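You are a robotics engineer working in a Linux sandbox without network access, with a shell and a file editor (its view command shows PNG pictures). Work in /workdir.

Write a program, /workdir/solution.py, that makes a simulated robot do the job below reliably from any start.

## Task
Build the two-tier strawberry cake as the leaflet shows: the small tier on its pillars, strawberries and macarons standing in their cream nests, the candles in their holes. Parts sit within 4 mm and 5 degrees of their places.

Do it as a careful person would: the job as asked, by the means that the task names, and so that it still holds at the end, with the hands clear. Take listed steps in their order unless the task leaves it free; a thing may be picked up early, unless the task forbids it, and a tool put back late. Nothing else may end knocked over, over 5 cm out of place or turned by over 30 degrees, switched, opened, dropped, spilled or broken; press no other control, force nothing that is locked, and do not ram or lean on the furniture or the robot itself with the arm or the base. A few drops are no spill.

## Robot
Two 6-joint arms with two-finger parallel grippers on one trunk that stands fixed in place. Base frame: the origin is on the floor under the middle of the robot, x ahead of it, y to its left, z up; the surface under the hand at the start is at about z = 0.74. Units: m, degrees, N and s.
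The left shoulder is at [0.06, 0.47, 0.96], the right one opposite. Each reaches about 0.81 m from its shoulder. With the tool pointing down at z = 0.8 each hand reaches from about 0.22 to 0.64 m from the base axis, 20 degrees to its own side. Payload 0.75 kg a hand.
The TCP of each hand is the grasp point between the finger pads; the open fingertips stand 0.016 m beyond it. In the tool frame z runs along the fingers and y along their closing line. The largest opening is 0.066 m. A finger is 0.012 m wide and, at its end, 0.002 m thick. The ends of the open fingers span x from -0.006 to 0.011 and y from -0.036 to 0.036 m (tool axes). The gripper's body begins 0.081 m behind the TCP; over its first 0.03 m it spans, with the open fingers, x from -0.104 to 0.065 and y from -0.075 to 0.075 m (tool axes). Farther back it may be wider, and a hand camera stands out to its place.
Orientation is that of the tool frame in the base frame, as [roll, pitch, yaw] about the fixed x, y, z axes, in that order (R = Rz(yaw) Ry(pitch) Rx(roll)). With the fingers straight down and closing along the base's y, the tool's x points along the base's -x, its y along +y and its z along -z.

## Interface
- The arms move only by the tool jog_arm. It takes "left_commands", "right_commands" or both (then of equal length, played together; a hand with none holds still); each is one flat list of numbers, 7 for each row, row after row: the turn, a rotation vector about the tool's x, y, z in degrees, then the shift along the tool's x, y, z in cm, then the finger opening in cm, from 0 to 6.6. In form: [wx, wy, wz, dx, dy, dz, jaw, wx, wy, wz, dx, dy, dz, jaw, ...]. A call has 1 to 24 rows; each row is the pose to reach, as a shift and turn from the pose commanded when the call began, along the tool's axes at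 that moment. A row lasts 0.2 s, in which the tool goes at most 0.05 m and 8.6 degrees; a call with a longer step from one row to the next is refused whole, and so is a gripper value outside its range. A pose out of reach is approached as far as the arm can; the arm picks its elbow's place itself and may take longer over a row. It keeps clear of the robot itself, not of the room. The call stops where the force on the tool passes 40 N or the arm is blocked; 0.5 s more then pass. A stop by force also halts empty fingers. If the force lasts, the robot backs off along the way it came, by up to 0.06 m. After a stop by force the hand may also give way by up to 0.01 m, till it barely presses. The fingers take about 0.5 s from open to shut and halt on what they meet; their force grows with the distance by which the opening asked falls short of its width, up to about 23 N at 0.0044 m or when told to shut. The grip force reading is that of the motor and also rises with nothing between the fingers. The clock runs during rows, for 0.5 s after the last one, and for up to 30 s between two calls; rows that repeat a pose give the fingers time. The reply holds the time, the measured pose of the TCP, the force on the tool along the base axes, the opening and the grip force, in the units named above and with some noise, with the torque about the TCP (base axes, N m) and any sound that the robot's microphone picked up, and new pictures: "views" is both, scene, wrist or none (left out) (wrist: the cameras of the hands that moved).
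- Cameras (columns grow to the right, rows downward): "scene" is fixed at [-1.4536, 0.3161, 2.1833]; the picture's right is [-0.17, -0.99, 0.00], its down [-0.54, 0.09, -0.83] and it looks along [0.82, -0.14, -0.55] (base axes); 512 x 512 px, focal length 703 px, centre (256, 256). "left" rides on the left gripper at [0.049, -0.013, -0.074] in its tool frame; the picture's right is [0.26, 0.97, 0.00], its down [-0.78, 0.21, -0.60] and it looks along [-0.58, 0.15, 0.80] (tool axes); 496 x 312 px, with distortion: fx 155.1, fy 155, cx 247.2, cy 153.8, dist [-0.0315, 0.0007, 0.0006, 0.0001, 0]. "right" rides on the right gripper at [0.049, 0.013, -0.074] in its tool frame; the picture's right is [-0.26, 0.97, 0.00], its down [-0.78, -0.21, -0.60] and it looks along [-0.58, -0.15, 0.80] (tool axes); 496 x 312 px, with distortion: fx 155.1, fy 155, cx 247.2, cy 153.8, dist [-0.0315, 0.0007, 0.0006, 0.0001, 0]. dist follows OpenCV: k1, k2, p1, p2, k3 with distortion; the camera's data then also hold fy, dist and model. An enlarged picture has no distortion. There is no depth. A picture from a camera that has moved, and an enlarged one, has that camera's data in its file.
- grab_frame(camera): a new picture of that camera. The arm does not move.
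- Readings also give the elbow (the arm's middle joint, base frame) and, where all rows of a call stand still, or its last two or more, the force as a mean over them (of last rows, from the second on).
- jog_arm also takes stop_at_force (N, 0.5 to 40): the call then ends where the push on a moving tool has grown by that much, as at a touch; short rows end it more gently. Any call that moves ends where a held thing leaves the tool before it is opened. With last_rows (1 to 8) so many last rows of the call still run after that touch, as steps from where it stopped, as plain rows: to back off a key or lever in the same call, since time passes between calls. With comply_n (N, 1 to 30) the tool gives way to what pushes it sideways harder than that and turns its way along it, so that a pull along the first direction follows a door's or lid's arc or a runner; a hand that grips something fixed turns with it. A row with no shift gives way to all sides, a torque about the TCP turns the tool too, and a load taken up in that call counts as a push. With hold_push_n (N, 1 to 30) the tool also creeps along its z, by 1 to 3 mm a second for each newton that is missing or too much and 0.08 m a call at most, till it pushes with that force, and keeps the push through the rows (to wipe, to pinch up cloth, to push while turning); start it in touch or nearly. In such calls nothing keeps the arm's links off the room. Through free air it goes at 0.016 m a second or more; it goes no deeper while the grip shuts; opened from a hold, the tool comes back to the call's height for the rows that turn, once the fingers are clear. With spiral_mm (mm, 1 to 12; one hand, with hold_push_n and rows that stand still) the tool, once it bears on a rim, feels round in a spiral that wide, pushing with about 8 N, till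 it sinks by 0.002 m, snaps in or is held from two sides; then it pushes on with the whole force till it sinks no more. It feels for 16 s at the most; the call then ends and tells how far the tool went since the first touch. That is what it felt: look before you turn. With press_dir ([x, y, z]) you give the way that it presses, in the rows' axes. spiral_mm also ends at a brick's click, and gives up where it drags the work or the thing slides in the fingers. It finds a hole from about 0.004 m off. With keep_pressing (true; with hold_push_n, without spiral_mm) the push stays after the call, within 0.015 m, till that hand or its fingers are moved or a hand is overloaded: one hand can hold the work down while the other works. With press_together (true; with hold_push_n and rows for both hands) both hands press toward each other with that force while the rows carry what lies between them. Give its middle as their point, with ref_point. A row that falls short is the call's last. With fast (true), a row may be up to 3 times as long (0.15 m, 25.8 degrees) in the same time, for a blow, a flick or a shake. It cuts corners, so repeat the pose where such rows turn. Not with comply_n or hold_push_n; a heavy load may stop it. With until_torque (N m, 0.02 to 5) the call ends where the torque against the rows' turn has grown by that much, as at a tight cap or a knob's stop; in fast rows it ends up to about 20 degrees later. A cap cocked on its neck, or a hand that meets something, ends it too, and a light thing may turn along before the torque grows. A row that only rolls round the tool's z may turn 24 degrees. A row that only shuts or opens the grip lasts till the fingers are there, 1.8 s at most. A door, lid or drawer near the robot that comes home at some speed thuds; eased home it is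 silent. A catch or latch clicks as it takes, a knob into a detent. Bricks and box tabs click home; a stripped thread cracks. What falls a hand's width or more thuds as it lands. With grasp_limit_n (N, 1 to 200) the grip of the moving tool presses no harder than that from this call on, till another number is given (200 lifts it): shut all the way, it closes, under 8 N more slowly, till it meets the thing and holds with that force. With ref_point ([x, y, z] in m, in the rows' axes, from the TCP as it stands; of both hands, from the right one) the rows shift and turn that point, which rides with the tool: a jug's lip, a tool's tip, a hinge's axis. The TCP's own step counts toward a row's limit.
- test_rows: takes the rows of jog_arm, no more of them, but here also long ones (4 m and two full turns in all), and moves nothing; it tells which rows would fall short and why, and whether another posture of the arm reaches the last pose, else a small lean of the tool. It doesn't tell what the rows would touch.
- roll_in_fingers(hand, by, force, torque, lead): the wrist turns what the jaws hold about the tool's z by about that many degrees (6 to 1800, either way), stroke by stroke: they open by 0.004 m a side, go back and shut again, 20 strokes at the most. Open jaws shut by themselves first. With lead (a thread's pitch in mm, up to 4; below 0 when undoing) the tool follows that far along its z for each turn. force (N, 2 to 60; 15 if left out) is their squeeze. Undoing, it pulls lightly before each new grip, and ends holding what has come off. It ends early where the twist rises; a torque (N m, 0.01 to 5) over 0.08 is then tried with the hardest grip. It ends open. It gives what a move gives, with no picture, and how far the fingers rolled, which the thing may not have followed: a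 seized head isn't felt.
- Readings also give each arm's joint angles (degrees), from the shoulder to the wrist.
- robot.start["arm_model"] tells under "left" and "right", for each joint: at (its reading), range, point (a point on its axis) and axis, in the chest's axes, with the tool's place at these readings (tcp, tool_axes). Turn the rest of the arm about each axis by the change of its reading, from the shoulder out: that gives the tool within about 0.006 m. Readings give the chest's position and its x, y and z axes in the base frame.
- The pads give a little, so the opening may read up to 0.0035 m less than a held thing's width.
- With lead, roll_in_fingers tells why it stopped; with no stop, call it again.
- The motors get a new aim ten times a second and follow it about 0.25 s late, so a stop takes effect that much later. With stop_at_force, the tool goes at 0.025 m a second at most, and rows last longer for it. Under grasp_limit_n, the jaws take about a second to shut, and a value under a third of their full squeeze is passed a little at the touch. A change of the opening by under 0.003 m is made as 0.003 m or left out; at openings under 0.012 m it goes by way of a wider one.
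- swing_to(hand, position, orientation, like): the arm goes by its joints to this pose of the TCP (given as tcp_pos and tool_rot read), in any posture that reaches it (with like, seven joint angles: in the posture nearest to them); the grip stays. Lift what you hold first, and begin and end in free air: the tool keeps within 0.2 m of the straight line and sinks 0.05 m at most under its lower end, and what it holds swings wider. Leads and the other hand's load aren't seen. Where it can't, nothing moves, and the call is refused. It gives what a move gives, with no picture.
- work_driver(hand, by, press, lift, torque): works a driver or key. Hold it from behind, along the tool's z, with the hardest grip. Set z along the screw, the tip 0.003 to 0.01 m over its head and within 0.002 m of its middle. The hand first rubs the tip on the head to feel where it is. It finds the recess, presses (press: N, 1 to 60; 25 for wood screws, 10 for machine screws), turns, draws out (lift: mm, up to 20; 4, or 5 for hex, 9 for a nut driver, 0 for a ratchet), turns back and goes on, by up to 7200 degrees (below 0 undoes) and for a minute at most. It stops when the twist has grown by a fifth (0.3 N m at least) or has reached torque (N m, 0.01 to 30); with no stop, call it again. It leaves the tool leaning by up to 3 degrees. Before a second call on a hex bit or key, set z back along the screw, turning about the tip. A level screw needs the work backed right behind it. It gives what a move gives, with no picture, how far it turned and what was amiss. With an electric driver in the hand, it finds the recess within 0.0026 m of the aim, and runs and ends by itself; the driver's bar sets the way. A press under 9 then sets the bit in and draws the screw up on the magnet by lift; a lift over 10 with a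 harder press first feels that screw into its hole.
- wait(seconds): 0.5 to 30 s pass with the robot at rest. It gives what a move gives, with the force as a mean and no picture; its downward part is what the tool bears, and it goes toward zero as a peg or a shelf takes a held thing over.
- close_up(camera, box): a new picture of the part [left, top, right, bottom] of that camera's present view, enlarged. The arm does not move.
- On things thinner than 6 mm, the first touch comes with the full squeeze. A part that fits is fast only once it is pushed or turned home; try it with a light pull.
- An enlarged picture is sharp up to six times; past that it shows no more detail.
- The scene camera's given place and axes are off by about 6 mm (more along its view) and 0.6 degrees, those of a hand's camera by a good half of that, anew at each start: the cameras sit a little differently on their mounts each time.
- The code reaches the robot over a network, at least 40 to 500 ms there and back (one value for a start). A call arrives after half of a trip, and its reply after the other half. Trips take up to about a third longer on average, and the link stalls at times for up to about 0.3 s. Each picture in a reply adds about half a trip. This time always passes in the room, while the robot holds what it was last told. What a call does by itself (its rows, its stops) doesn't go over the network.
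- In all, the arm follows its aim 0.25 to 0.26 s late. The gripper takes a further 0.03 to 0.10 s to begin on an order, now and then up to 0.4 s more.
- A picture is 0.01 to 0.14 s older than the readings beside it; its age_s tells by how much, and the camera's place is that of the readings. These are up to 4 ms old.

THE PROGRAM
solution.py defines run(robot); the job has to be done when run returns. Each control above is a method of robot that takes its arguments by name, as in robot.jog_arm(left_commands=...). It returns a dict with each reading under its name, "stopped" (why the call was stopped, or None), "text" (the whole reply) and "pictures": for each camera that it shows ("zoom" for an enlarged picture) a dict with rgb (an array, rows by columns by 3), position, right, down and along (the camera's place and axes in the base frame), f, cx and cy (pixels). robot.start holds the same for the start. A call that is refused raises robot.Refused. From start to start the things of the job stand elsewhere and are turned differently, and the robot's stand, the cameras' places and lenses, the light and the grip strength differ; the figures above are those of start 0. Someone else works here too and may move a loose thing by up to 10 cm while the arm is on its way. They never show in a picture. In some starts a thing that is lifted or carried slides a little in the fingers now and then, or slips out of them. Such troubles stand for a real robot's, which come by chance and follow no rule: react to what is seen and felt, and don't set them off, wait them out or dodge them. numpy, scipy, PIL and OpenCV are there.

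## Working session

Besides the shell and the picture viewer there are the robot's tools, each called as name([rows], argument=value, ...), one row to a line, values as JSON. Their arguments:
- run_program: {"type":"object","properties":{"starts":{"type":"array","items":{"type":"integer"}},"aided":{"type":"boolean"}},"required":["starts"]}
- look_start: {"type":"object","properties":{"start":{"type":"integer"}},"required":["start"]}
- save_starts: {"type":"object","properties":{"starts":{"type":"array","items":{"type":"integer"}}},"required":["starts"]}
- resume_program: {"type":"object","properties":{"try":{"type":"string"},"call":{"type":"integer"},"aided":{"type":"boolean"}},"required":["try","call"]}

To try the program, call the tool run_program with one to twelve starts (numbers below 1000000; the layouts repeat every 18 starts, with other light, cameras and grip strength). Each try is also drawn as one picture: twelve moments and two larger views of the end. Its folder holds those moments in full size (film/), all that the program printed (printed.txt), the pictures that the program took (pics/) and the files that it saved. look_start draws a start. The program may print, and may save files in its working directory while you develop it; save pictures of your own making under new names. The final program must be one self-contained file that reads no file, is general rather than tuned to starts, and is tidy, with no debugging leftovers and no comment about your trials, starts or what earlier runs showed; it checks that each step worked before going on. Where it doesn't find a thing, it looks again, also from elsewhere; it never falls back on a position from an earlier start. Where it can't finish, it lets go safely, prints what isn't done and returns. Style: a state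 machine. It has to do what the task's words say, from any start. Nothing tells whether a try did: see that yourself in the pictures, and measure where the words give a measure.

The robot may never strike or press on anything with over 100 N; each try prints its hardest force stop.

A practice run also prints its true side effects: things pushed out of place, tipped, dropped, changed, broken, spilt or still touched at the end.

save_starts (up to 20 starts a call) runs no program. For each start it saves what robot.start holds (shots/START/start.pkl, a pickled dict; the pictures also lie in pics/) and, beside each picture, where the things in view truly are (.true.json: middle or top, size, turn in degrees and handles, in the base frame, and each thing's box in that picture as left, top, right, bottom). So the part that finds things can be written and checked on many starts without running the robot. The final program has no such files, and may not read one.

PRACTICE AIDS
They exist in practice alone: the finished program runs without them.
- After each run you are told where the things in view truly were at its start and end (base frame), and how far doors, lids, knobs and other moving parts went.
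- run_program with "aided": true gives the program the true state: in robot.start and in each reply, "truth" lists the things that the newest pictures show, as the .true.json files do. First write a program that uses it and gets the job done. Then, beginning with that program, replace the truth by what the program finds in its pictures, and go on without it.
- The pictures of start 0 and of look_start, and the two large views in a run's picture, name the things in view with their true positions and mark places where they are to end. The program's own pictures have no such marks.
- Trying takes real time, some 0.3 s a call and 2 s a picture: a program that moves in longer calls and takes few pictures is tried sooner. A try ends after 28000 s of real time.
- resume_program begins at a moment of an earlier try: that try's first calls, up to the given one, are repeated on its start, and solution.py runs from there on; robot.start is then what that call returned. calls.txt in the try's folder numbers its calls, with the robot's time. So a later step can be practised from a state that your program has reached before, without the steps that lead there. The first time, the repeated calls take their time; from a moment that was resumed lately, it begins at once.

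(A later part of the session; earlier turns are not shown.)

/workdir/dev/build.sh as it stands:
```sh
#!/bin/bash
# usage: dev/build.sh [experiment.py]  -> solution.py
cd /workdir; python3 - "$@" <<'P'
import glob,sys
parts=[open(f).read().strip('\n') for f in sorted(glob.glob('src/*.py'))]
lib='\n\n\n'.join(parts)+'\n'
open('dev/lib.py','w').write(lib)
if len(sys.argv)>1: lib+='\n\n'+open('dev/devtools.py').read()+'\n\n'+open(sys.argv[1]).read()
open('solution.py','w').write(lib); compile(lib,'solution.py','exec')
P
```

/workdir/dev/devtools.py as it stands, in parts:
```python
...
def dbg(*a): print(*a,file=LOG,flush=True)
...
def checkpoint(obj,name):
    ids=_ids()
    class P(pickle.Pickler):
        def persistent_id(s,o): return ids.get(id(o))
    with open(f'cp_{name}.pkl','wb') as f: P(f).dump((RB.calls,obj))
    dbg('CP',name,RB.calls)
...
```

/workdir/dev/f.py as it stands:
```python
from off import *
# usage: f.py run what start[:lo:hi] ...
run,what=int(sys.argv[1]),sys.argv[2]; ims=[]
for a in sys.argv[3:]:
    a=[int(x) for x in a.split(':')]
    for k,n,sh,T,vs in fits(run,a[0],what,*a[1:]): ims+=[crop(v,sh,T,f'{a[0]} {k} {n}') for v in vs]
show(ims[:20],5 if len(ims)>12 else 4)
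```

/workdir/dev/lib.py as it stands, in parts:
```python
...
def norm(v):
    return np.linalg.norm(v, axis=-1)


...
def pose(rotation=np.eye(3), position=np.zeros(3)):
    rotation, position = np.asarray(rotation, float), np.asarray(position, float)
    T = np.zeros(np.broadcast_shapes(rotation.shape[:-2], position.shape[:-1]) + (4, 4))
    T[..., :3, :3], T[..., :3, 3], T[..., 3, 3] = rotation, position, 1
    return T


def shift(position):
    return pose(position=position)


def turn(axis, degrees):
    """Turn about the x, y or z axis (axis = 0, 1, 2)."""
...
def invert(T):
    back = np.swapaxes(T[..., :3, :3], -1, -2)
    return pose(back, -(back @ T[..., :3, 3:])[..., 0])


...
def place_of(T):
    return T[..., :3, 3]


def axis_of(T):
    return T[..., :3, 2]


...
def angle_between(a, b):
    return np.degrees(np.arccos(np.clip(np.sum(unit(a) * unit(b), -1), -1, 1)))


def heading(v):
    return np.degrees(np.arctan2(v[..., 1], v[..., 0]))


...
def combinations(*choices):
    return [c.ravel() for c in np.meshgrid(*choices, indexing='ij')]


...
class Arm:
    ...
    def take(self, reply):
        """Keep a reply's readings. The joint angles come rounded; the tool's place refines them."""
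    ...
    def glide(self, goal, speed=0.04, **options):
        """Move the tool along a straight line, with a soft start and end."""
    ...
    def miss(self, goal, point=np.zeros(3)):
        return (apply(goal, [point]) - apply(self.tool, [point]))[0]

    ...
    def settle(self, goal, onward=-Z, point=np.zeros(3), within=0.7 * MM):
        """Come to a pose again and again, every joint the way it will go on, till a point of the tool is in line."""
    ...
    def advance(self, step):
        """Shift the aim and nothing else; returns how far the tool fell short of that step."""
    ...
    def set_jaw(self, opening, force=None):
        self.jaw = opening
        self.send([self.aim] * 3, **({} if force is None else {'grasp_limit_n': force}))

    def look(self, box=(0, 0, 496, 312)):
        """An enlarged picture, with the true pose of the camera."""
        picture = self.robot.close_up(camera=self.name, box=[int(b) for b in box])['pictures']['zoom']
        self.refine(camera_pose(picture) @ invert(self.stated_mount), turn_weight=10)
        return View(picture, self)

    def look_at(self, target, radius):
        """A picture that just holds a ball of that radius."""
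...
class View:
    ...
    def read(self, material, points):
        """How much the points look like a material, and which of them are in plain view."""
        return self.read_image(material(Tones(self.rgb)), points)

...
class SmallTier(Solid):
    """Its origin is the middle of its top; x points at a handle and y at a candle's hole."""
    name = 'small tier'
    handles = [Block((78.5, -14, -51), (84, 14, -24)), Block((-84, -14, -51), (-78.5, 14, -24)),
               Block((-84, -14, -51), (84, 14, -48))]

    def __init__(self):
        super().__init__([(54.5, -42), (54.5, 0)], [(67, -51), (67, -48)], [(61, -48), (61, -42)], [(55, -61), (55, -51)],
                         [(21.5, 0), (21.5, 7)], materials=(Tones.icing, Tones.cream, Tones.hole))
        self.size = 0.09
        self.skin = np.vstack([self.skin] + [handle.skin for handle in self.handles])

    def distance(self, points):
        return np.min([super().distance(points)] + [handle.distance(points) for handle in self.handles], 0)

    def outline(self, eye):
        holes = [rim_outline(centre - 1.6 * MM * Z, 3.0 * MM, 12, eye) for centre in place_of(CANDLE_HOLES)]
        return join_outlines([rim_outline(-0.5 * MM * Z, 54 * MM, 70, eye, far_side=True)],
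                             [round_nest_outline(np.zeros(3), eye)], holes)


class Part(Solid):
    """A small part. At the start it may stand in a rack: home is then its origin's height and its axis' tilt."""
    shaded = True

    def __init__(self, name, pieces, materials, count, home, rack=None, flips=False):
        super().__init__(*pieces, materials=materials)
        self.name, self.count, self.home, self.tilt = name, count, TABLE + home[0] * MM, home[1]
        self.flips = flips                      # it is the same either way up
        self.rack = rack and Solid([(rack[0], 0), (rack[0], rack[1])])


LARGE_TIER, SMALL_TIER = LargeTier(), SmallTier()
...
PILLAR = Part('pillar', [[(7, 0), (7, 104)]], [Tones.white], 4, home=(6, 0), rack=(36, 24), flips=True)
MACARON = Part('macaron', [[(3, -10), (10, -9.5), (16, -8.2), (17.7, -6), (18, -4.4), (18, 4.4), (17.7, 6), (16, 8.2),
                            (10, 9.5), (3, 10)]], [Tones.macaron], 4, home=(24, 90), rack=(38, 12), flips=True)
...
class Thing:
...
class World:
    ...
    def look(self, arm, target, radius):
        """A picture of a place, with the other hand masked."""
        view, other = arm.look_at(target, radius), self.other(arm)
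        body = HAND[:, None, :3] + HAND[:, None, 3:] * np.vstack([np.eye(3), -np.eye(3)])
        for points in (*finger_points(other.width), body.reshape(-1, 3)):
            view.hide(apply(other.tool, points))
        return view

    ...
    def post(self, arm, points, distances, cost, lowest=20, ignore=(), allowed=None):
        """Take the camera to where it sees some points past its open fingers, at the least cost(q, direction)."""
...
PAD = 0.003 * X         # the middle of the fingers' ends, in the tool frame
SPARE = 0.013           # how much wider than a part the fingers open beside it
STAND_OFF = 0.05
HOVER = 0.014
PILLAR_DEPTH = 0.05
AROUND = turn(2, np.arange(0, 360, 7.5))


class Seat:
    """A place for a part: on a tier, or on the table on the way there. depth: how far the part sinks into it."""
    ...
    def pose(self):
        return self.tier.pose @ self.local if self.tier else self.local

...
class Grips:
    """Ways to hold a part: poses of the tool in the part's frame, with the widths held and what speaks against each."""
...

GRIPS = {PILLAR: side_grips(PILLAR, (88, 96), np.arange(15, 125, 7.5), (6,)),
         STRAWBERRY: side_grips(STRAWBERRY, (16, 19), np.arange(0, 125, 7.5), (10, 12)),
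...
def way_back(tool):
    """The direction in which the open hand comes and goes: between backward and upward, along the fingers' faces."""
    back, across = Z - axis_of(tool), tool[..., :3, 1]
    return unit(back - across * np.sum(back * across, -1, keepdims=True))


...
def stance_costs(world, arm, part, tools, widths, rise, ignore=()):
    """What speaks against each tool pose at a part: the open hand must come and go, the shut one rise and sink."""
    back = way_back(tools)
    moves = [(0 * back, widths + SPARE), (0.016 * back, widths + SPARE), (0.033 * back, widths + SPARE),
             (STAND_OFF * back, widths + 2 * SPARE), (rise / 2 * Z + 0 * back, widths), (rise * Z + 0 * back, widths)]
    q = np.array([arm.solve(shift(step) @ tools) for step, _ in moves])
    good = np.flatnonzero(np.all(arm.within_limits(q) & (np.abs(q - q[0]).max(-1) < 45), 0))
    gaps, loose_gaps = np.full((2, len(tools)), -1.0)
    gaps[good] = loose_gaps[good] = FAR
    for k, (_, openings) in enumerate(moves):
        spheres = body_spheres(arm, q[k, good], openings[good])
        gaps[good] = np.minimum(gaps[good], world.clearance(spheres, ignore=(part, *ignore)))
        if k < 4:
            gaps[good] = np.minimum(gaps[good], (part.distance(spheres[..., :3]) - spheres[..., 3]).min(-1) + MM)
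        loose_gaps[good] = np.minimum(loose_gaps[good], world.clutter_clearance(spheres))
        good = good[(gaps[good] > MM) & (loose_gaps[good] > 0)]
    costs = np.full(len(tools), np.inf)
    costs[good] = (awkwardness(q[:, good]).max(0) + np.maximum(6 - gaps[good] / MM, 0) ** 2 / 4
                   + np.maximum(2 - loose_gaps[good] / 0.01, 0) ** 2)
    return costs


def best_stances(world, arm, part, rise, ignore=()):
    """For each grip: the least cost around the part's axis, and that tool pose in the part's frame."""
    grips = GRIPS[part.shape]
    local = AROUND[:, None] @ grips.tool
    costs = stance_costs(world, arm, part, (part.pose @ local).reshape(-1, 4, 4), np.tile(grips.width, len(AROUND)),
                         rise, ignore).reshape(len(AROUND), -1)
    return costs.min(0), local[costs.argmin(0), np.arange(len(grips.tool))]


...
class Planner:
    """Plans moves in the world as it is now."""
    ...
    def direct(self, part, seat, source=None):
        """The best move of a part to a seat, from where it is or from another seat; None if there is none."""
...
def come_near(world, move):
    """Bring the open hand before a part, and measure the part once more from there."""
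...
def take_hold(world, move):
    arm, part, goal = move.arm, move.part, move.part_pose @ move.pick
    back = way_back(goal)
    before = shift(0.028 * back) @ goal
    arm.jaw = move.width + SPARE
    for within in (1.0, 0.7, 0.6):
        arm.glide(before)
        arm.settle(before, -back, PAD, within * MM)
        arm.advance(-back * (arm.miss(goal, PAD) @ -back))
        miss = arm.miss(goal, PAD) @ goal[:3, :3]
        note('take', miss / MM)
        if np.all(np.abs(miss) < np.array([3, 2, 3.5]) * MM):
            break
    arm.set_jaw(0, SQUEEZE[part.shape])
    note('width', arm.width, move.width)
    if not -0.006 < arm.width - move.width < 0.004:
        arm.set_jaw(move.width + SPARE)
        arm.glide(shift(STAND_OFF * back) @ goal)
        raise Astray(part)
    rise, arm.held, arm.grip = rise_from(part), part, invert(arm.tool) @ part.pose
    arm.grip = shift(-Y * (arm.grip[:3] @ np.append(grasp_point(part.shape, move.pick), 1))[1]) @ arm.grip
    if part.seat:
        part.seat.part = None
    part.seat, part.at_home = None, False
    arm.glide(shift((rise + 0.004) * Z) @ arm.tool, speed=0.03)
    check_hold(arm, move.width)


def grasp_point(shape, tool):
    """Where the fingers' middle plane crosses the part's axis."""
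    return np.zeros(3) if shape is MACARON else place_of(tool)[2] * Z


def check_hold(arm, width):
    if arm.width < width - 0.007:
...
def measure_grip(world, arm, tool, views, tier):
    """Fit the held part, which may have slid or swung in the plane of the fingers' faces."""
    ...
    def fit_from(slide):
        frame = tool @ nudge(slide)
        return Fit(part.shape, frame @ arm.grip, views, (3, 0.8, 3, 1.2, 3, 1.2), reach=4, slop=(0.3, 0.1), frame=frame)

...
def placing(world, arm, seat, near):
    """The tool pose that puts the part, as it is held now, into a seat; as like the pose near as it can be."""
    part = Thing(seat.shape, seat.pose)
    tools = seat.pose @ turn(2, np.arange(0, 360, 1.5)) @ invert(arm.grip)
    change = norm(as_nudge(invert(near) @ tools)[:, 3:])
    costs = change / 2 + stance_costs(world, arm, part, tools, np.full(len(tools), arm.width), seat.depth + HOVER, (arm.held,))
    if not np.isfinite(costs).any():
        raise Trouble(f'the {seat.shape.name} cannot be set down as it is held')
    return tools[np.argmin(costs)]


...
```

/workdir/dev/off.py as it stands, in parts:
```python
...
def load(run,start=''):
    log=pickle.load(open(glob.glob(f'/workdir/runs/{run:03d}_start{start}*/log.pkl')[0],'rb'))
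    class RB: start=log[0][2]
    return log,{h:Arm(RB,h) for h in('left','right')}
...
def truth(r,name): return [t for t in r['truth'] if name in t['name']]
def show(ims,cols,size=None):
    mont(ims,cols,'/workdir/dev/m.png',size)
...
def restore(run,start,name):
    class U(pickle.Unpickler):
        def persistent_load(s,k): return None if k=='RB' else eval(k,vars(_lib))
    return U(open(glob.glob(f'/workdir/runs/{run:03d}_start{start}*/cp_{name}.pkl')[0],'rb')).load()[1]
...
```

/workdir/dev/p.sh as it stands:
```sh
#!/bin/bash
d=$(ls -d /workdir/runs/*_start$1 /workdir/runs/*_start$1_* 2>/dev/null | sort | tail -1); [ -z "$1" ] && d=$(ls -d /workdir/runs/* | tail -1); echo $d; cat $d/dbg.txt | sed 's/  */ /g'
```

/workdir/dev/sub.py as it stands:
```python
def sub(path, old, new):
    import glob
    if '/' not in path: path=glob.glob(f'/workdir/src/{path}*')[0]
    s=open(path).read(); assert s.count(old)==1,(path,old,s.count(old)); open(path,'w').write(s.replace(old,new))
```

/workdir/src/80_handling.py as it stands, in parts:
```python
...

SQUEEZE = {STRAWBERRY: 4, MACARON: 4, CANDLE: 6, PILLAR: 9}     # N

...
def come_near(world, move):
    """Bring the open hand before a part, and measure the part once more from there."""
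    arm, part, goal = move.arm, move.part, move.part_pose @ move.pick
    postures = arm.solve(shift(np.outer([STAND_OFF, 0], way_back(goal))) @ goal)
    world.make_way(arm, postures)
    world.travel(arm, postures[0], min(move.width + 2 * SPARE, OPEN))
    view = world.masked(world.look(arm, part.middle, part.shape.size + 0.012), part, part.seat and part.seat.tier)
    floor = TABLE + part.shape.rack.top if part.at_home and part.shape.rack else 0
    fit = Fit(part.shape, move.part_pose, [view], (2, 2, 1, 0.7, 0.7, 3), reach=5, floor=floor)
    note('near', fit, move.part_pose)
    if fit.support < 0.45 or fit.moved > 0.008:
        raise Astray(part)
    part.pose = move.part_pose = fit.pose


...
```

resume_program(try="027_start0", call=254, aided=true)

```text
start 0: the program ran to its end; ended at 492 s after 22 calls; force stops 0; side effects: none; picture: runs/029_start0/film.png
truly, at the start (base frame, m): large cake tier middle [0.545, 0.018, 0.781], turned -92.0 degrees; small cake tier middle [0.382, -0.251, 0.774], turned -52.0 degrees; cake pillar middle [0.578, -0.243, 0.798], turned -82.0 degrees; cake pillar middle [0.585, -0.295, 0.798], turned -82.0 degrees; cake pillar middle [0.593, -0.346, 0.798], turned -82.0 degrees; cake pillar middle [0.6, -0.398, 0.798], turned -82.0 degrees; birthday candle middle [0.525, -0.237, 0.788], turned -82.0 degrees; birthday candle middle [0.531, -0.282, 0.788], turned -82.0 degrees; birthday candle middle [0.538, -0.328, 0.788], turned -82.0 degrees; birthday candle middle [0.544, -0.373, 0.788], turned -82.0 degrees; birthday candle middle [0.55, -0.419, 0.788], turned -82.0 degrees; hulled strawberry middle [0.284, 0.009, 0.759], turned -70.0 degrees; hulled strawberry middle [0.505, 0.239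, 0.767], turned 152.0 degrees; hulled strawberry middle [0.692, 0.319, 0.759], turned -104.0 degrees; hulled strawberry middle [0.314, 0.123, 0.759], turned 47.0 degrees; hulled strawberry middle [0.684, 0.242, 0.759], turned 104.0 degrees
truly, at the end (base frame, m): large cake tier middle [0.529, 0.003, 0.781], turned -97.0 degrees; small cake tier middle [0.382, -0.251, 0.774], turned -52.0 degrees; cake pillar middle [0.563, 0.029, 0.818], turned 1.0 degrees; cake pillar middle [0.502, 0.037, 0.818], turned -31.0 degrees; cake pillar middle [0.556, -0.031, 0.818], turned -31.0 degrees; cake pillar middle [0.496, -0.024, 0.818], turned -32.0 degrees; birthday candle middle [0.524, -0.237, 0.788], turned -82.0 degrees; birthday candle middle [0.531, -0.282, 0.788], turned -82.0 degrees; birthday candle middle [0.537, -0.328, 0.788], turned -82.0 degrees; birthday candle middle [0.544, -0.373, 0.788], turned -82.0 degrees; birthday candle middle [0.55, -0.419, 0.788], turned -82.0 degrees; hulled strawberry middle [0.284, 0.009, 0.759], turned -70.0 degrees; hulled strawberry middle [0.505, 0.239, 0.767], turned 152.0 degrees; hulled strawberry middle [0.692, 0.319, 0.759], turned -104.0 degrees; hulled strawberry middle [0.314, 0.123, 0.759], turned 47.0 degrees; hulled strawberry middle [0.684, 0.242, 0.759], turned 104.0 degrees
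  File "solution.py", line 1686, in experiment
    come_near(w,m); goal=m.part_pose@m.pick; back=way_back(goal); before=shift(.028*back)@goal; arm.jaw=.014+SPARE
    ~~~~~~~~~^^^^^
  File "solution.py", line 1442, in come_near
    raise Astray(part)
<run_path>.Astray: the pillar is not where it was
```

```bash
cd /workdir; dev/p.sh 0
```

```text
/workdir/runs/029_start0
stance 0.03587274985980925 [ 0. -0. 0.08] 37.50000000000001
 [259] near sup 0.46 [123] [57] [-1.5 -1.3 -0.8 0.3 -0.2 0.4]
width 0.013 ([0.545, 0.018, 0.781], -92.0)
drag [-2.07 -0.83 0.04] [15.4 12.4 -2.1] ([0.541, 0.014, 0.781], -93.0)
drag [-3.15 -0.89 -0.2 ] [14.3 12.7 -3.1] ([0.535, 0.009, 0.781], -95.0)
drag [-3.15 0.05 -0.08] [13.6 11. -2.6] ([0.529, 0.003, 0.781], -97.0)
moved 0.6497277676950998 [-14.97 -15.02 0.24] -5.17464039019613 d [-0.76 -0.65 0. ] ([0.529, 0.003, 0.781], -97.0)
stance 6.374841486175798e-06 [0. 0. 0.08] 30.338277674307562
 [276] near sup 0.41 [109] [45] [ 3.5 2.5 0.6 -0.4 -0.7 0.1]
Traceback (most recent call last):
 File "solution.py", line 1663, in run
 try: experiment(rb)
 ~~~~~~~~~~^^^^
 File "solution.py", line 1686, in experiment
 come_near(w,m); goal=m.part_pose@m.pick; back=way_back(goal); before=shift(.028*back)@goal; arm.jaw=.014+SPARE
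 ~~~~~~~~~^^^^^
 File "solution.py", line 1442, in come_near
 raise Astray(part)
<run_path>.Astray: the pillar is not where it was

real 29 cpu 3 sim 491.8 {'jog_arm': array([19. , 25.52]), 'close_up': array([3. , 1.35])}
```

```bash
cd /workdir; ls runs; ls pics dev/*.png | head -40; python3 - <<'E'
import json,glob
for f in glob.glob('/workdir/shots/0/pics/*.true.json'):
    d=json.load(open(f)); d=d if isinstance(d,list) else d.get('things',d)
    for t in d:
        if 'tier' in t['name']: print(t)
E
```

```text
002_start1
003_start12
004_start12
005_start12
006_start12
007_start17
008_start17
009_start12
009_start2
009_start7
010_start12
010_start2
010_start7
011_start2
012_start2
013_start2
014_start2
015_start2
016_start2
017_start2
018_start2
019_start7
020_start7
021_start7
022_start1
022_start13
023_start1
023_start13
024_start1
024_start13
024_start6
024_start9
025_start1
025_start6
025_start9
026_start0
026_start1
026_start3
026_start9
027_start0
027_start3
027_start5
027_start9
028_start0
029_start0
dev/m2.png
dev/m3.png
dev/sc0.png
dev/sc1.png
dev/sc2.png

pics:
{'name': 'large cake tier', 'centre': [0.545, 0.018, 0.781], 'size': [0.26, 0.26, 0.082], 'yaw': -92.0, 'tilt': 0, 'foot_top_z': [0.74, 0.822], 'box': [210, 251, 284, 308]}
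{'name': 'small cake tier', 'centre': [0.382, -0.251, 0.774], 'size': [0.168, 0.134, 0.068], 'yaw': -52.0, 'tilt': 0, 'foot_top_z': [0.74, 0.808], 'box': [315, 282, 353, 316]}
{'name': 'large cake tier', 'centre': [0.545, 0.018, 0.781], 'size': [0.26, 0.26, 0.082], 'yaw': -92.0, 'tilt': 0, 'foot_top_z': [0.74, 0.822], 'box': [258, 122, 329, 199]}
{'name': 'small cake tier', 'centre': [0.382, -0.251, 0.774], 'size': [0.168, 0.134, 0.068], 'yaw': -52.0, 'tilt': 0, 'foot_top_z': [0.74, 0.808], 'box': [174, 108, 224, 159]}
{'name': 'large cake tier', 'centre': [0.545, 0.018, 0.781], 'size': [0.26, 0.26, 0.082], 'yaw': -92.0, 'tilt': 0, 'foot_top_z': [0.74, 0.822], 'box': [143, 105, 230, 195]}
{'name': 'small cake tier', 'centre': [0.382, -0.251, 0.774], 'size': [0.168, 0.134, 0.068], 'yaw': -52.0, 'tilt': 0, 'foot_top_z': [0.74, 0.808], 'box': [20, 19, 107, 93]}
```

```bash
cd /workdir; for d in runs/002* runs/003* runs/004*; do echo $d $(ls $d/pics | wc -l); done; cd dev; python3 - <<'E'
from off import *
import glob
fs=sorted(glob.glob('/workdir/runs/00[23]*/pics/*.png'))
ims=[]
for f in fs[:60]:
    im=cv2.imread(f); im=cv2.resize(im,(200,130)); cv2.putText(im,f[14:17]+' '+f.split('/')[-1][:3],(2,12),0,.45,(0,255,255),1); ims.append(im)
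show(ims,6)
E
```

```text
runs/002_start1 6
runs/003_start12 20
runs/004_start12 28
```

View /workdir/dev/m.png

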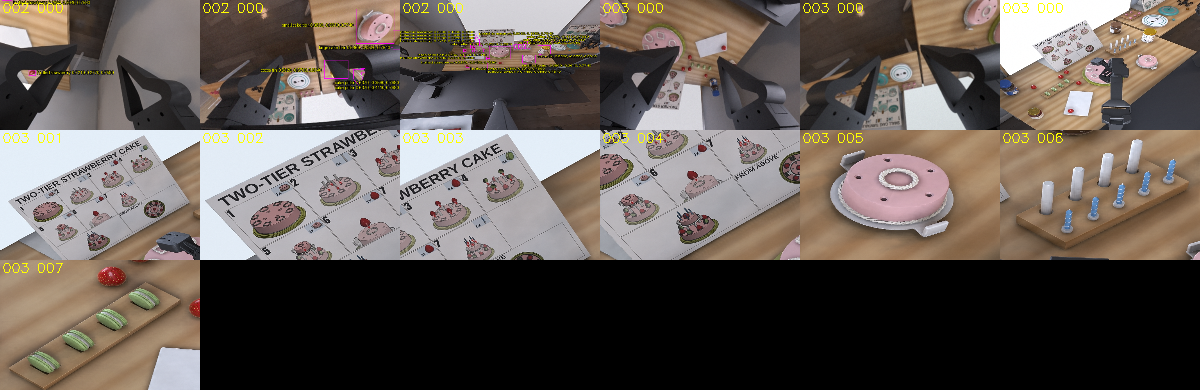

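```bash
cd /workdir/dev; python3 - <<'E'
from off import *
import glob
fs=sorted(glob.glob('/workdir/runs/00[456]*/pics/*zoom*.png'))
ims=[]
for f in fs[:48]:
    im=cv2.imread(f); im=cv2.resize(im,(200,130)); cv2.putText(im,f[14:17]+' '+f.split('/')[-1][:3],(2,12),0,.45,(0,255,255),1); ims.append(im)
show(ims,6)
E
```

```text
(no output)
```

View /workdir/dev/m.png

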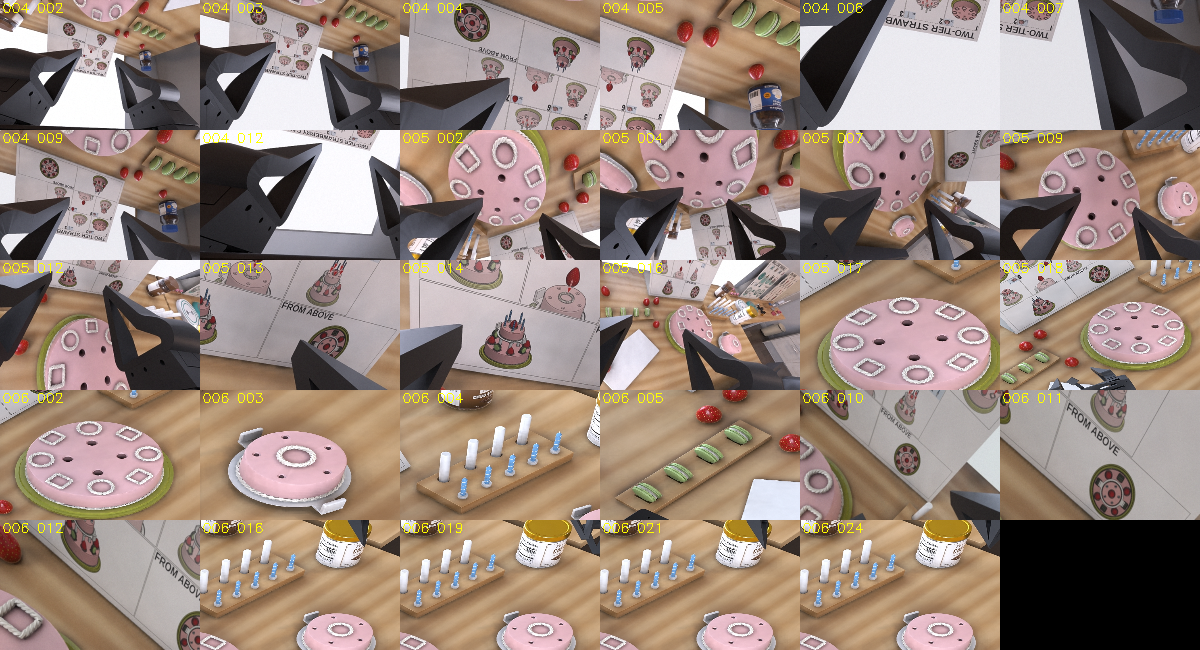

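```bash
cd /workdir/dev; python3 - <<'E'
from off import *
import glob
a=cv2.imread(glob.glob('/workdir/runs/006*/pics/011*zoom*.png')[0]); b=cv2.imread(glob.glob('/workdir/runs/005*/pics/014*zoom*.png')[0]);c=cv2.imread(glob.glob('/workdir/runs/003*/pics/005*zoom*.png')[0])
print(a.shape,b.shape,c.shape)
h,w=a.shape[:2]
a=a[int(h*.55):,int(w*.4):int(w*.72)]; b=b[int(h*.35):int(h*.9),int(w*.35):int(w*.73)]
show([cv2.resize(x,(450,450),interpolation=cv2.INTER_CUBIC) for x in (a,b,c)],3)
E
```

```text
(312, 496, 3) (312, 496, 3) (512, 512, 3)
```

View /workdir/dev/m.png

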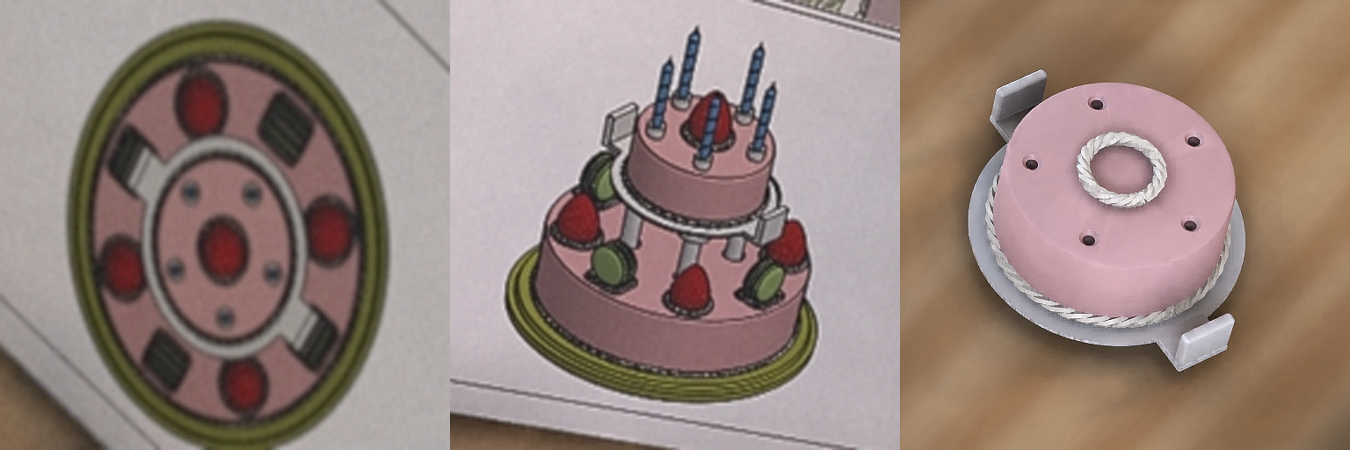

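```bash
cd /workdir; cat dev/sub.py; python3 - <<'E'
import sys; sys.path.insert(0,'dev')
from sub import sub
sub('40','''    name = 'small tier'
    handles''','''    name, rack, flips = 'small tier', None, False
    turns, spare = turn(2, [0]), 0.0075
    handles''')
sub('40','''    shaded = True

    def __init__(self, name, pieces''','''    shaded = True
    turns = turn(2, np.arange(0, 360, 7.5))     # the turns that leave it as it was
    spare = 0.013                               # how much wider than it the fingers open beside it

    def __init__(self, name, pieces''')
sub('70','''SPARE = 0.013           # how much wider than a part the fingers open beside it
''','')
sub('70','''AROUND = turn(2, np.arange(0, 360, 7.5))
''','')
sub('70','''GRIPS = {PILLAR''','''def handle_grips():
    side, lean, roll, depth = combinations((0, 180), np.arange(-60, 61, 7.5), (90, -90), (0.003, 0))
    tool = (turn(2, side) @ shift([0.08125, 0, -0.036]) @ turn(0, 180 + lean) @ turn(2, roll)
            @ shift(-np.outer(0.005 + depth, Z) - PAD))
    return Grips(tool, 0.0055, (depth == 0) * 1.0)


GRIPS = {SMALL_TIER: handle_grips(), PILLAR''')
sub('70','''    back = way_back(tools)
    moves = [(0 * back, widths + SPARE), (0.016 * back, widths + SPARE), (0.033 * back, widths + SPARE),
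             (STAND_OFF * back, widths + 2 * SPARE), (rise''','''    back, beside = way_back(tools), widths + part.shape.spare
    moves = [(0 * back, beside), (0.016 * back, beside), (0.033 * back, beside),
             (STAND_OFF * back, beside + part.shape.spare), (rise''')
sub('70','''    grips = GRIPS[part.shape]
    local = AROUND[:, None] @ grips.tool
    costs = stance_costs(world, arm, part, (part.pose @ local).reshape(-1, 4, 4), np.tile(grips.width, len(AROUND)),
                         rise, ignore).reshape(len(AROUND), -1)''','''    grips, turns = GRIPS[part.shape], part.shape.turns
    local = turns[:, None] @ grips.tool
    costs = stance_costs(world, arm, part, (part.pose @ local).reshape(-1, 4, 4), np.tile(grips.width, len(turns)),
                         rise, ignore).reshape(len(turns), -1)''')
import re
s=open('src/80_handling.py').read().replace('2 * SPARE','2 * part.shape.spare').replace('SPARE','part.shape.spare'); open('src/80_handling.py','w').write(s)
sub('80','PILLAR: 9}','PILLAR: 9, SMALL_TIER: 200}')
E
dev/build.sh; cd dev; cat > t11.py <<'E'
from off import *
for s in (0,5,9):
    w=restore(27,s,'macaron'); t=w.small_tier; a=w.arms[1]
    G=GRIPS[SMALL_TIER]; print(place_of(t.pose),heading(t.pose[:3,0]))
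    c,l=best_stances(w,a,t,.02); print(np.round(c.reshape(2,17,2,2)[...,0].min(-1),1)); print(np.round(c.reshape(2,17,2,2)[...,1].min(-1),1))
    seat=Seat(SMALL_TIER,w.cake,shift(.105*Z)@turn(2,-90),.01)
    c,l=best_stances(w,a,Thing(SMALL_TIER,seat.pose),.024,(t,)); print(np.round(c.reshape(2,17,2,2)[...,0].min(-1),1))
    m=Planner(w).direct(t,seat); print(m and (m.cost,m.arm.name,angle_between(axis_of(m.pick),-Z)))
E
python3 t11.py
```

```text
def sub(path, old, new):
    import glob
    if '/' not in path: path=glob.glob(f'/workdir/src/{path}*')[0]
    s=open(path).read(); assert s.count(old)==1,(path,old,s.count(old)); open(path,'w').write(s.replace(old,new))
[ 0.39 -0.25  0.8 ] -51.78262314509378
[[inf inf inf inf inf inf inf inf inf inf inf inf 8.9 7.4 4.  2.7 inf]
 [inf inf inf inf inf inf inf inf inf inf inf inf inf 4.5 inf inf inf]]
[[inf inf inf inf inf inf inf inf inf inf inf inf inf 8.5 5.3 4.3 inf]
 [inf inf inf inf inf inf inf inf inf inf inf inf inf 5.6 inf inf inf]]
[[inf inf inf inf inf inf inf inf inf inf inf inf 6.  4.9 2.3 0.9 1. ]
 [inf inf inf inf inf inf inf inf inf inf inf inf inf inf inf inf inf]]
(np.float64(3.513820610017551), 'right', np.float64(52.499999999999986))
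[ 0.44 -0.29  0.8 ] 0.6456801018823085
[[inf inf inf 6.2 6.4 inf inf inf inf inf inf inf 6.2 4.8 2.2 0.8 2.4]
 [2.8 1.  2.5 5.  6.6 inf inf inf inf inf inf inf 6.7 4.6 2.  0.5 2. ]]
[[inf inf inf inf inf inf inf inf inf inf inf inf inf 5.9 3.5 2.4 4.3]
 [4.8 2.6 3.7 6.1 inf inf inf inf inf inf inf inf inf 5.7 3.2 2.1 4.1]]
[[inf inf inf inf inf inf inf inf inf inf inf inf 6.  4.9 2.3 1.  1.2]
 [0.9 1.4 inf inf inf inf inf inf inf inf inf inf inf inf inf inf inf]]
(np.float64(1.7737826195338862), 'right', np.float64(52.499999999999986))
[ 0.41 -0.32  0.8 ] 160.10564696276842
[[inf 2.6 3.1 5.6 7.8 inf inf inf inf inf inf inf 6.9 4.5 1.9 1.6 2.1]
 [inf inf inf inf inf inf inf inf inf inf inf inf 6.4 5.  2.5 2.6 3. ]]
[[inf 5.5 4.4 6.8 inf inf inf inf inf inf inf inf inf 5.7 3.2 4.6 4.2]
 [inf inf inf inf inf inf inf inf inf inf inf inf inf 6.1 3.7 5.8 4.8]]
[[inf inf inf inf inf inf inf inf inf inf inf inf 6.  4.9 2.3 0.9 1.1]
 [inf inf inf inf inf inf inf inf inf inf inf inf inf inf inf inf inf]]
(np.float64(2.4869114794412956), 'right', np.float64(52.499999999999986))
```

```bash
cd /workdir; python3 - <<'E'
import sys; sys.path.insert(0,'dev')
from sub import sub
sub('80','''    arm.grip = shift(-Y * (arm.grip[:3] @ np.append(grasp_point(part.shape, move.pick), 1))[1]) @ arm.grip
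''','''    arm.grip = shift(-Y * place_of(arm.grip @ move.pick)) @ arm.grip
''')
sub('80','''def grasp_point(shape, tool):
    """Where the fingers' middle plane crosses the part's axis."""
    return np.zeros(3) if shape is MACARON else place_of(tool)[2] * Z


''','')
sub('80','''(3, 0.8, 3, 1.2, 3, 1.2), reach=4''','''(3, 0.8, 3, 2, 3, 1.2), reach=4''')
sub('80','''    tools = seat.pose @ turn(2, np.arange(0, 360, 1.5)) @ invert(arm.grip)
''','''    turns = seat.shape.turns if seat.shape is SMALL_TIER else turn(2, np.arange(0, 360, 1.5))
    tools = seat.pose @ turns @ invert(arm.grip)
''')
E
cat > dev/e3.py <<'E'
def st(name='small'): t=truth(RB.truth,name); return t and (t[0]['centre'],t[0]['yaw'],t[0]['tilt'])
def experiment(rb):
    s={(0.545,0.018):0,(0.536,-0.054):5,(0.545,-0.058):9}[tuple(truth(rb.start,'large')[0]['centre'][:2])]
    w=restore(f'027_start{s}','strawberry'); t=w.small_tier; t.at_home=False
    seat=Seat(SMALL_TIER,w.cake,shift(.105*Z)@turn(2,-90),.01); m=Planner(w).direct(t,seat); a=m.arm
    come_near(w,m); dbg(st())
    try: take_hold(w,m)
    finally: dbg('lifted',a.width,a.force,a.bias,a.miss(m.part_pose@m.pick)*1000,st())
    for k in range(3):
        v=w.look(a,(a.tool@a.grip@shift(-.02*Z))[:3,3],.1); dbg(st())
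        try: measure_grip(w,a,a.tool,[v],None); dbg('tilt',angle_between(axis_of(t.pose),Z),place_of(t.pose))
        except Trouble as e: dbg(e)
        if k==0: a.glide(shift(.04*Z)@a.tool); dbg(a.bias)
        else: a.take(rb.wait(seconds=10)); dbg(a.force)
    checkpoint((w,m),'held')
E
dev/build.sh dev/e3.py
```

```text
(no output)
```

resume_program(try="027_start0", call=390, aided=true)

```text
start 0: the program ran to its end; ended at 739 s after 16 calls; force stops 0; side effects: tc upper broken; tc upper is still touched; picture: runs/030_start0/film.png
truly, at the start (base frame, m): large cake tier middle [0.545, 0.018, 0.781], turned -92.0 degrees; small cake tier middle [0.382, -0.251, 0.774], turned -52.0 degrees; cake pillar middle [0.578, -0.243, 0.798], turned -82.0 degrees; cake pillar middle [0.585, -0.295, 0.798], turned -82.0 degrees; cake pillar middle [0.593, -0.346, 0.798], turned -82.0 degrees; cake pillar middle [0.6, -0.398, 0.798], turned -82.0 degrees; birthday candle middle [0.525, -0.237, 0.788], turned -82.0 degrees; birthday candle middle [0.531, -0.282, 0.788], turned -82.0 degrees; birthday candle middle [0.538, -0.328, 0.788], turned -82.0 degrees; birthday candle middle [0.544, -0.373, 0.788], turned -82.0 degrees; birthday candle middle [0.55, -0.419, 0.788], turned -82.0 degrees; hulled strawberry middle [0.284, 0.009, 0.759], turned -70.0 degrees; hulled strawberry middle [0.505, 0.239, 0.767], turned 152.0 degrees; hulled strawberry middle [0.692, 0.319, 0.759], turned -104.0 degrees; hulled strawberry middle [0.314, 0.123, 0.759], turned 47.0 degrees; hulled strawberry middle [0.684, 0.242, 0.759], turned 104.0 degrees
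truly, at the end (base frame, m): large cake tier middle [0.545, 0.018, 0.781], turned -92.0 degrees; small cake tier middle [0.379, -0.254, 0.834], turned -51.0 degrees; cake pillar middle [0.575, 0.047, 0.818], turned 6.0 degrees; cake pillar middle [0.515, 0.049, 0.818], turned -26.0 degrees; cake pillar middle [0.574, -0.013, 0.818], turned -28.0 degrees; cake pillar middle [0.513, -0.011, 0.818], turned -27.0 degrees; birthday candle middle [0.524, -0.237, 0.788], turned -82.0 degrees; birthday candle middle [0.531, -0.282, 0.788], turned -82.0 degrees; birthday candle middle [0.537, -0.328, 0.788], turned -82.0 degrees; birthday candle middle [0.544, -0.373, 0.788], turned -82.0 degrees; birthday candle middle [0.55, -0.419, 0.788], turned -82.0 degrees; hulled strawberry middle [0.482, -0.041, 0.835], turned -146.0 degrees; hulled strawberry middle [0.487, 0.08, 0.835], turned 138.0 degrees; hulled strawberry middle [0.692, 0.319, 0.759], turned -104.0 degrees; hulled strawberry middle [0.604, -0.043, 0.835], turned 27.0 degrees; hulled strawberry middle [0.607, 0.077, 0.835], turned 88.0 degrees
```

```bash
cd /workdir; dev/p.sh 0; cd dev; python3 f.py 30 near,grip 0
```

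```text
/workdir/runs/030_start0
 [394] near sup 0.83 [125] [104] [-0.6 -0. -1. 0.4 -0.5 0.4]
([0.382, -0.251, 0.774], -52.0, 0)
 [398] take [0.62 0.3 0.32]
 [399] width 0.0045 0.0055
lifted 0.0043 [ 3.4 1.5 -12.1] [-0.15 -0.13 -0.05 -0.27 -0. 0.12] [ 1.9 1.44 -22.07] ([0.383, -0.251, 0.79], -54.0, 4)
([0.383, -0.25, 0.79], -54.0, 4)
 [401] grip sup 0.16 [152] [25] [12.9 0.1 13. -9.4 -9.2 -3.5]
the small tier cannot be made out in the right hand
[-0.15 -0.16 -0.07 -0.13 -0.04 0.23]
([0.378, -0.253, 0.83], -51.0, 4)
 [403] grip sup 0.26 [144] [37] [-1.7 0.6 18.1 -5.1 -1.3 -1.2]
the small tier cannot be made out in the right hand
[ 3.3 0.2 -6.5]
([0.379, -0.253, 0.832], -51.0, 10)
 [405] grip sup 0.25 [146] [37] [-2.9 1.4 14. -9. -4.1 -1.6]
the small tier cannot be made out in the right hand
[-0.2 -1.1 -5.5]
CP held 406
real 42 cpu 2 sim 738.7 {'jog_arm': array([10. , 18.32]), 'close_up': array([4. , 2.03]), 'wait': array([ 2. , 20.58])}
```

View /workdir/dev/m.png

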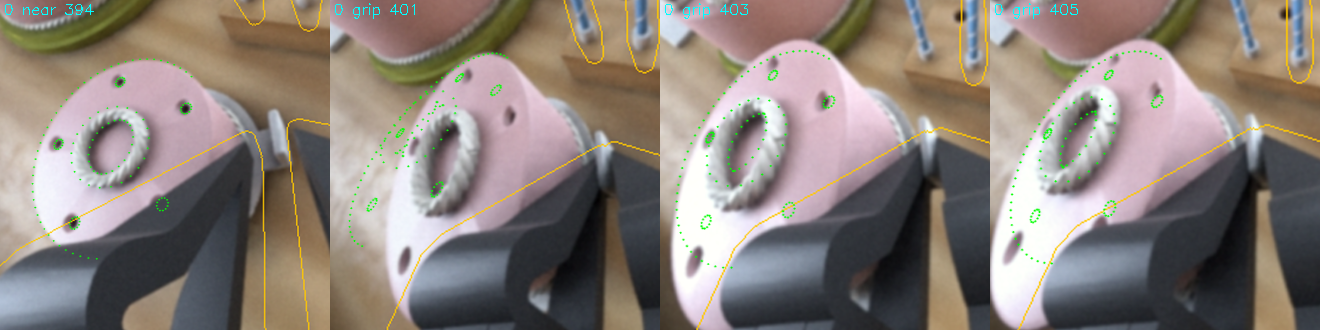

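```bash
cd /workdir; cat > dev/e3.py <<'E'
def st(name='small'): t=truth(RB.truth,name); return t and (t[0]['centre'],t[0]['yaw'],t[0]['tilt'])
def experiment(rb):
    w=restore(f'027_start0','strawberry'); t=w.small_tier; t.at_home=False
    seat=Seat(SMALL_TIER,w.cake,shift(.105*Z)@turn(2,-90),.01); m=Planner(w).direct(t,seat); a=m.arm
    come_near(w,m); dbg(st())
    goal=shift(.005*Z)@m.part_pose@m.pick; back=way_back(goal); before=shift(.028*back)@goal; a.jaw=.013
    a.glide(before); a.settle(before,-back,PAD); a.advance(-back*(a.miss(goal,PAD)@-back))
    a.set_jaw(0,200); a.take(rb.wait(seconds=3)); dbg(a.width,rb.last['right_grip_force'],st())
    o=w.arms[0]
    w.post(o,place_of(goal),(.2,.35),lambda q,side:np.abs(side@goal[:3,1])+norm(q-o.q)/900,lowest=10,ignore=w.things)
    o.look_at(place_of(goal),.05); rb.close_up(camera='scene',box=[300,260,385,345])
    a.set_jaw(.013); a.glide(shift(.06*back)@goal); dbg(st())
E
dev/build.sh dev/e3.py
```

```text
(no output)
```

resume_program(try="027_start0", call=390, aided=true)

```text
start 0: the program ran to its end; ended at 729 s after 17 calls; force stops 0; side effects: tc upper broken; picture: runs/031_start0/film.png
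truly, at the start (base frame, m): large cake tier middle [0.545, 0.018, 0.781], turned -92.0 degrees; small cake tier middle [0.382, -0.251, 0.774], turned -52.0 degrees; cake pillar middle [0.578, -0.243, 0.798], turned -82.0 degrees; cake pillar middle [0.585, -0.295, 0.798], turned -82.0 degrees; cake pillar middle [0.593, -0.346, 0.798], turned -82.0 degrees; cake pillar middle [0.6, -0.398, 0.798], turned -82.0 degrees; birthday candle middle [0.525, -0.237, 0.788], turned -82.0 degrees; birthday candle middle [0.531, -0.282, 0.788], turned -82.0 degrees; birthday candle middle [0.538, -0.328, 0.788], turned -82.0 degrees; birthday candle middle [0.544, -0.373, 0.788], turned -82.0 degrees; birthday candle middle [0.55, -0.419, 0.788], turned -82.0 degrees; hulled strawberry middle [0.284, 0.009, 0.759], turned -70.0 degrees; hulled strawberry middle [0.505, 0.239, 0.767], turned 152.0 degrees; hulled strawberry middle [0.692, 0.319, 0.759], turned -104.0 degrees; hulled strawberry middle [0.314, 0.123, 0.759], turned 47.0 degrees; hulled strawberry middle [0.684, 0.242, 0.759], turned 104.0 degrees
truly, at the end (base frame, m): large cake tier middle [0.545, 0.018, 0.781], turned -92.0 degrees; small cake tier middle [0.383, -0.249, 0.774], turned -52.0 degrees; cake pillar middle [0.575, 0.047, 0.818], turned 6.0 degrees; cake pillar middle [0.515, 0.049, 0.818], turned -26.0 degrees; cake pillar middle [0.574, -0.013, 0.818], turned -28.0 degrees; cake pillar middle [0.513, -0.011, 0.818], turned -27.0 degrees; birthday candle middle [0.524, -0.237, 0.788], turned -82.0 degrees; birthday candle middle [0.531, -0.282, 0.788], turned -82.0 degrees; birthday candle middle [0.537, -0.328, 0.788], turned -82.0 degrees; birthday candle middle [0.544, -0.373, 0.788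], turned -82.0 degrees; birthday candle middle [0.55, -0.419, 0.788], turned -82.0 degrees; hulled strawberry middle [0.482, -0.041, 0.835], turned -146.0 degrees; hulled strawberry middle [0.487, 0.08, 0.835], turned 138.0 degrees; hulled strawberry middle [0.692, 0.319, 0.759], turned -104.0 degrees; hulled strawberry middle [0.604, -0.043, 0.835], turned 27.0 degrees; hulled strawberry middle [0.607, 0.077, 0.835], turned 88.0 degrees
```

```bash
cd /workdir; dev/p.sh 0; ls runs/031*/pics | tail; tail -3 runs/031*/calls.txt | cut -c1-200
```

```text
/workdir/runs/031_start0
 [394] near sup 0.83 [123] [102] [-0.7 0. -1. 0.4 -0.4 0.5]
([0.382, -0.251, 0.774], -52.0, 0)
0.004 22.9 ([0.383, -0.251, 0.774], -52.0, 0)
([0.383, -0.249, 0.774], -52.0, 0)
real 31 cpu 1 sim 729.2 {'jog_arm': array([13. , 24.04]), 'close_up': array([3. , 1.56]), 'wait': array([1. , 5.01])}
439_zoom.json
439_zoom.png
443_zoom.json
443_zoom.png
454_zoom.json
454_zoom.png
455_zoom.json
455_zoom.png
405 723.9 s close_up
406 725.2 s jog_arm
407 729.2 s jog_arm
```

```bash
cd /workdir/dev; python3 - <<'E'
from off import *
show([cv2.resize(cv2.imread(f'/workdir/runs/031_start0/pics/{k}_zoom.png'),s) for k,s in ((454,(715,450)),(455,(450,450)))],2)
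E
```

```text
(no output)
```

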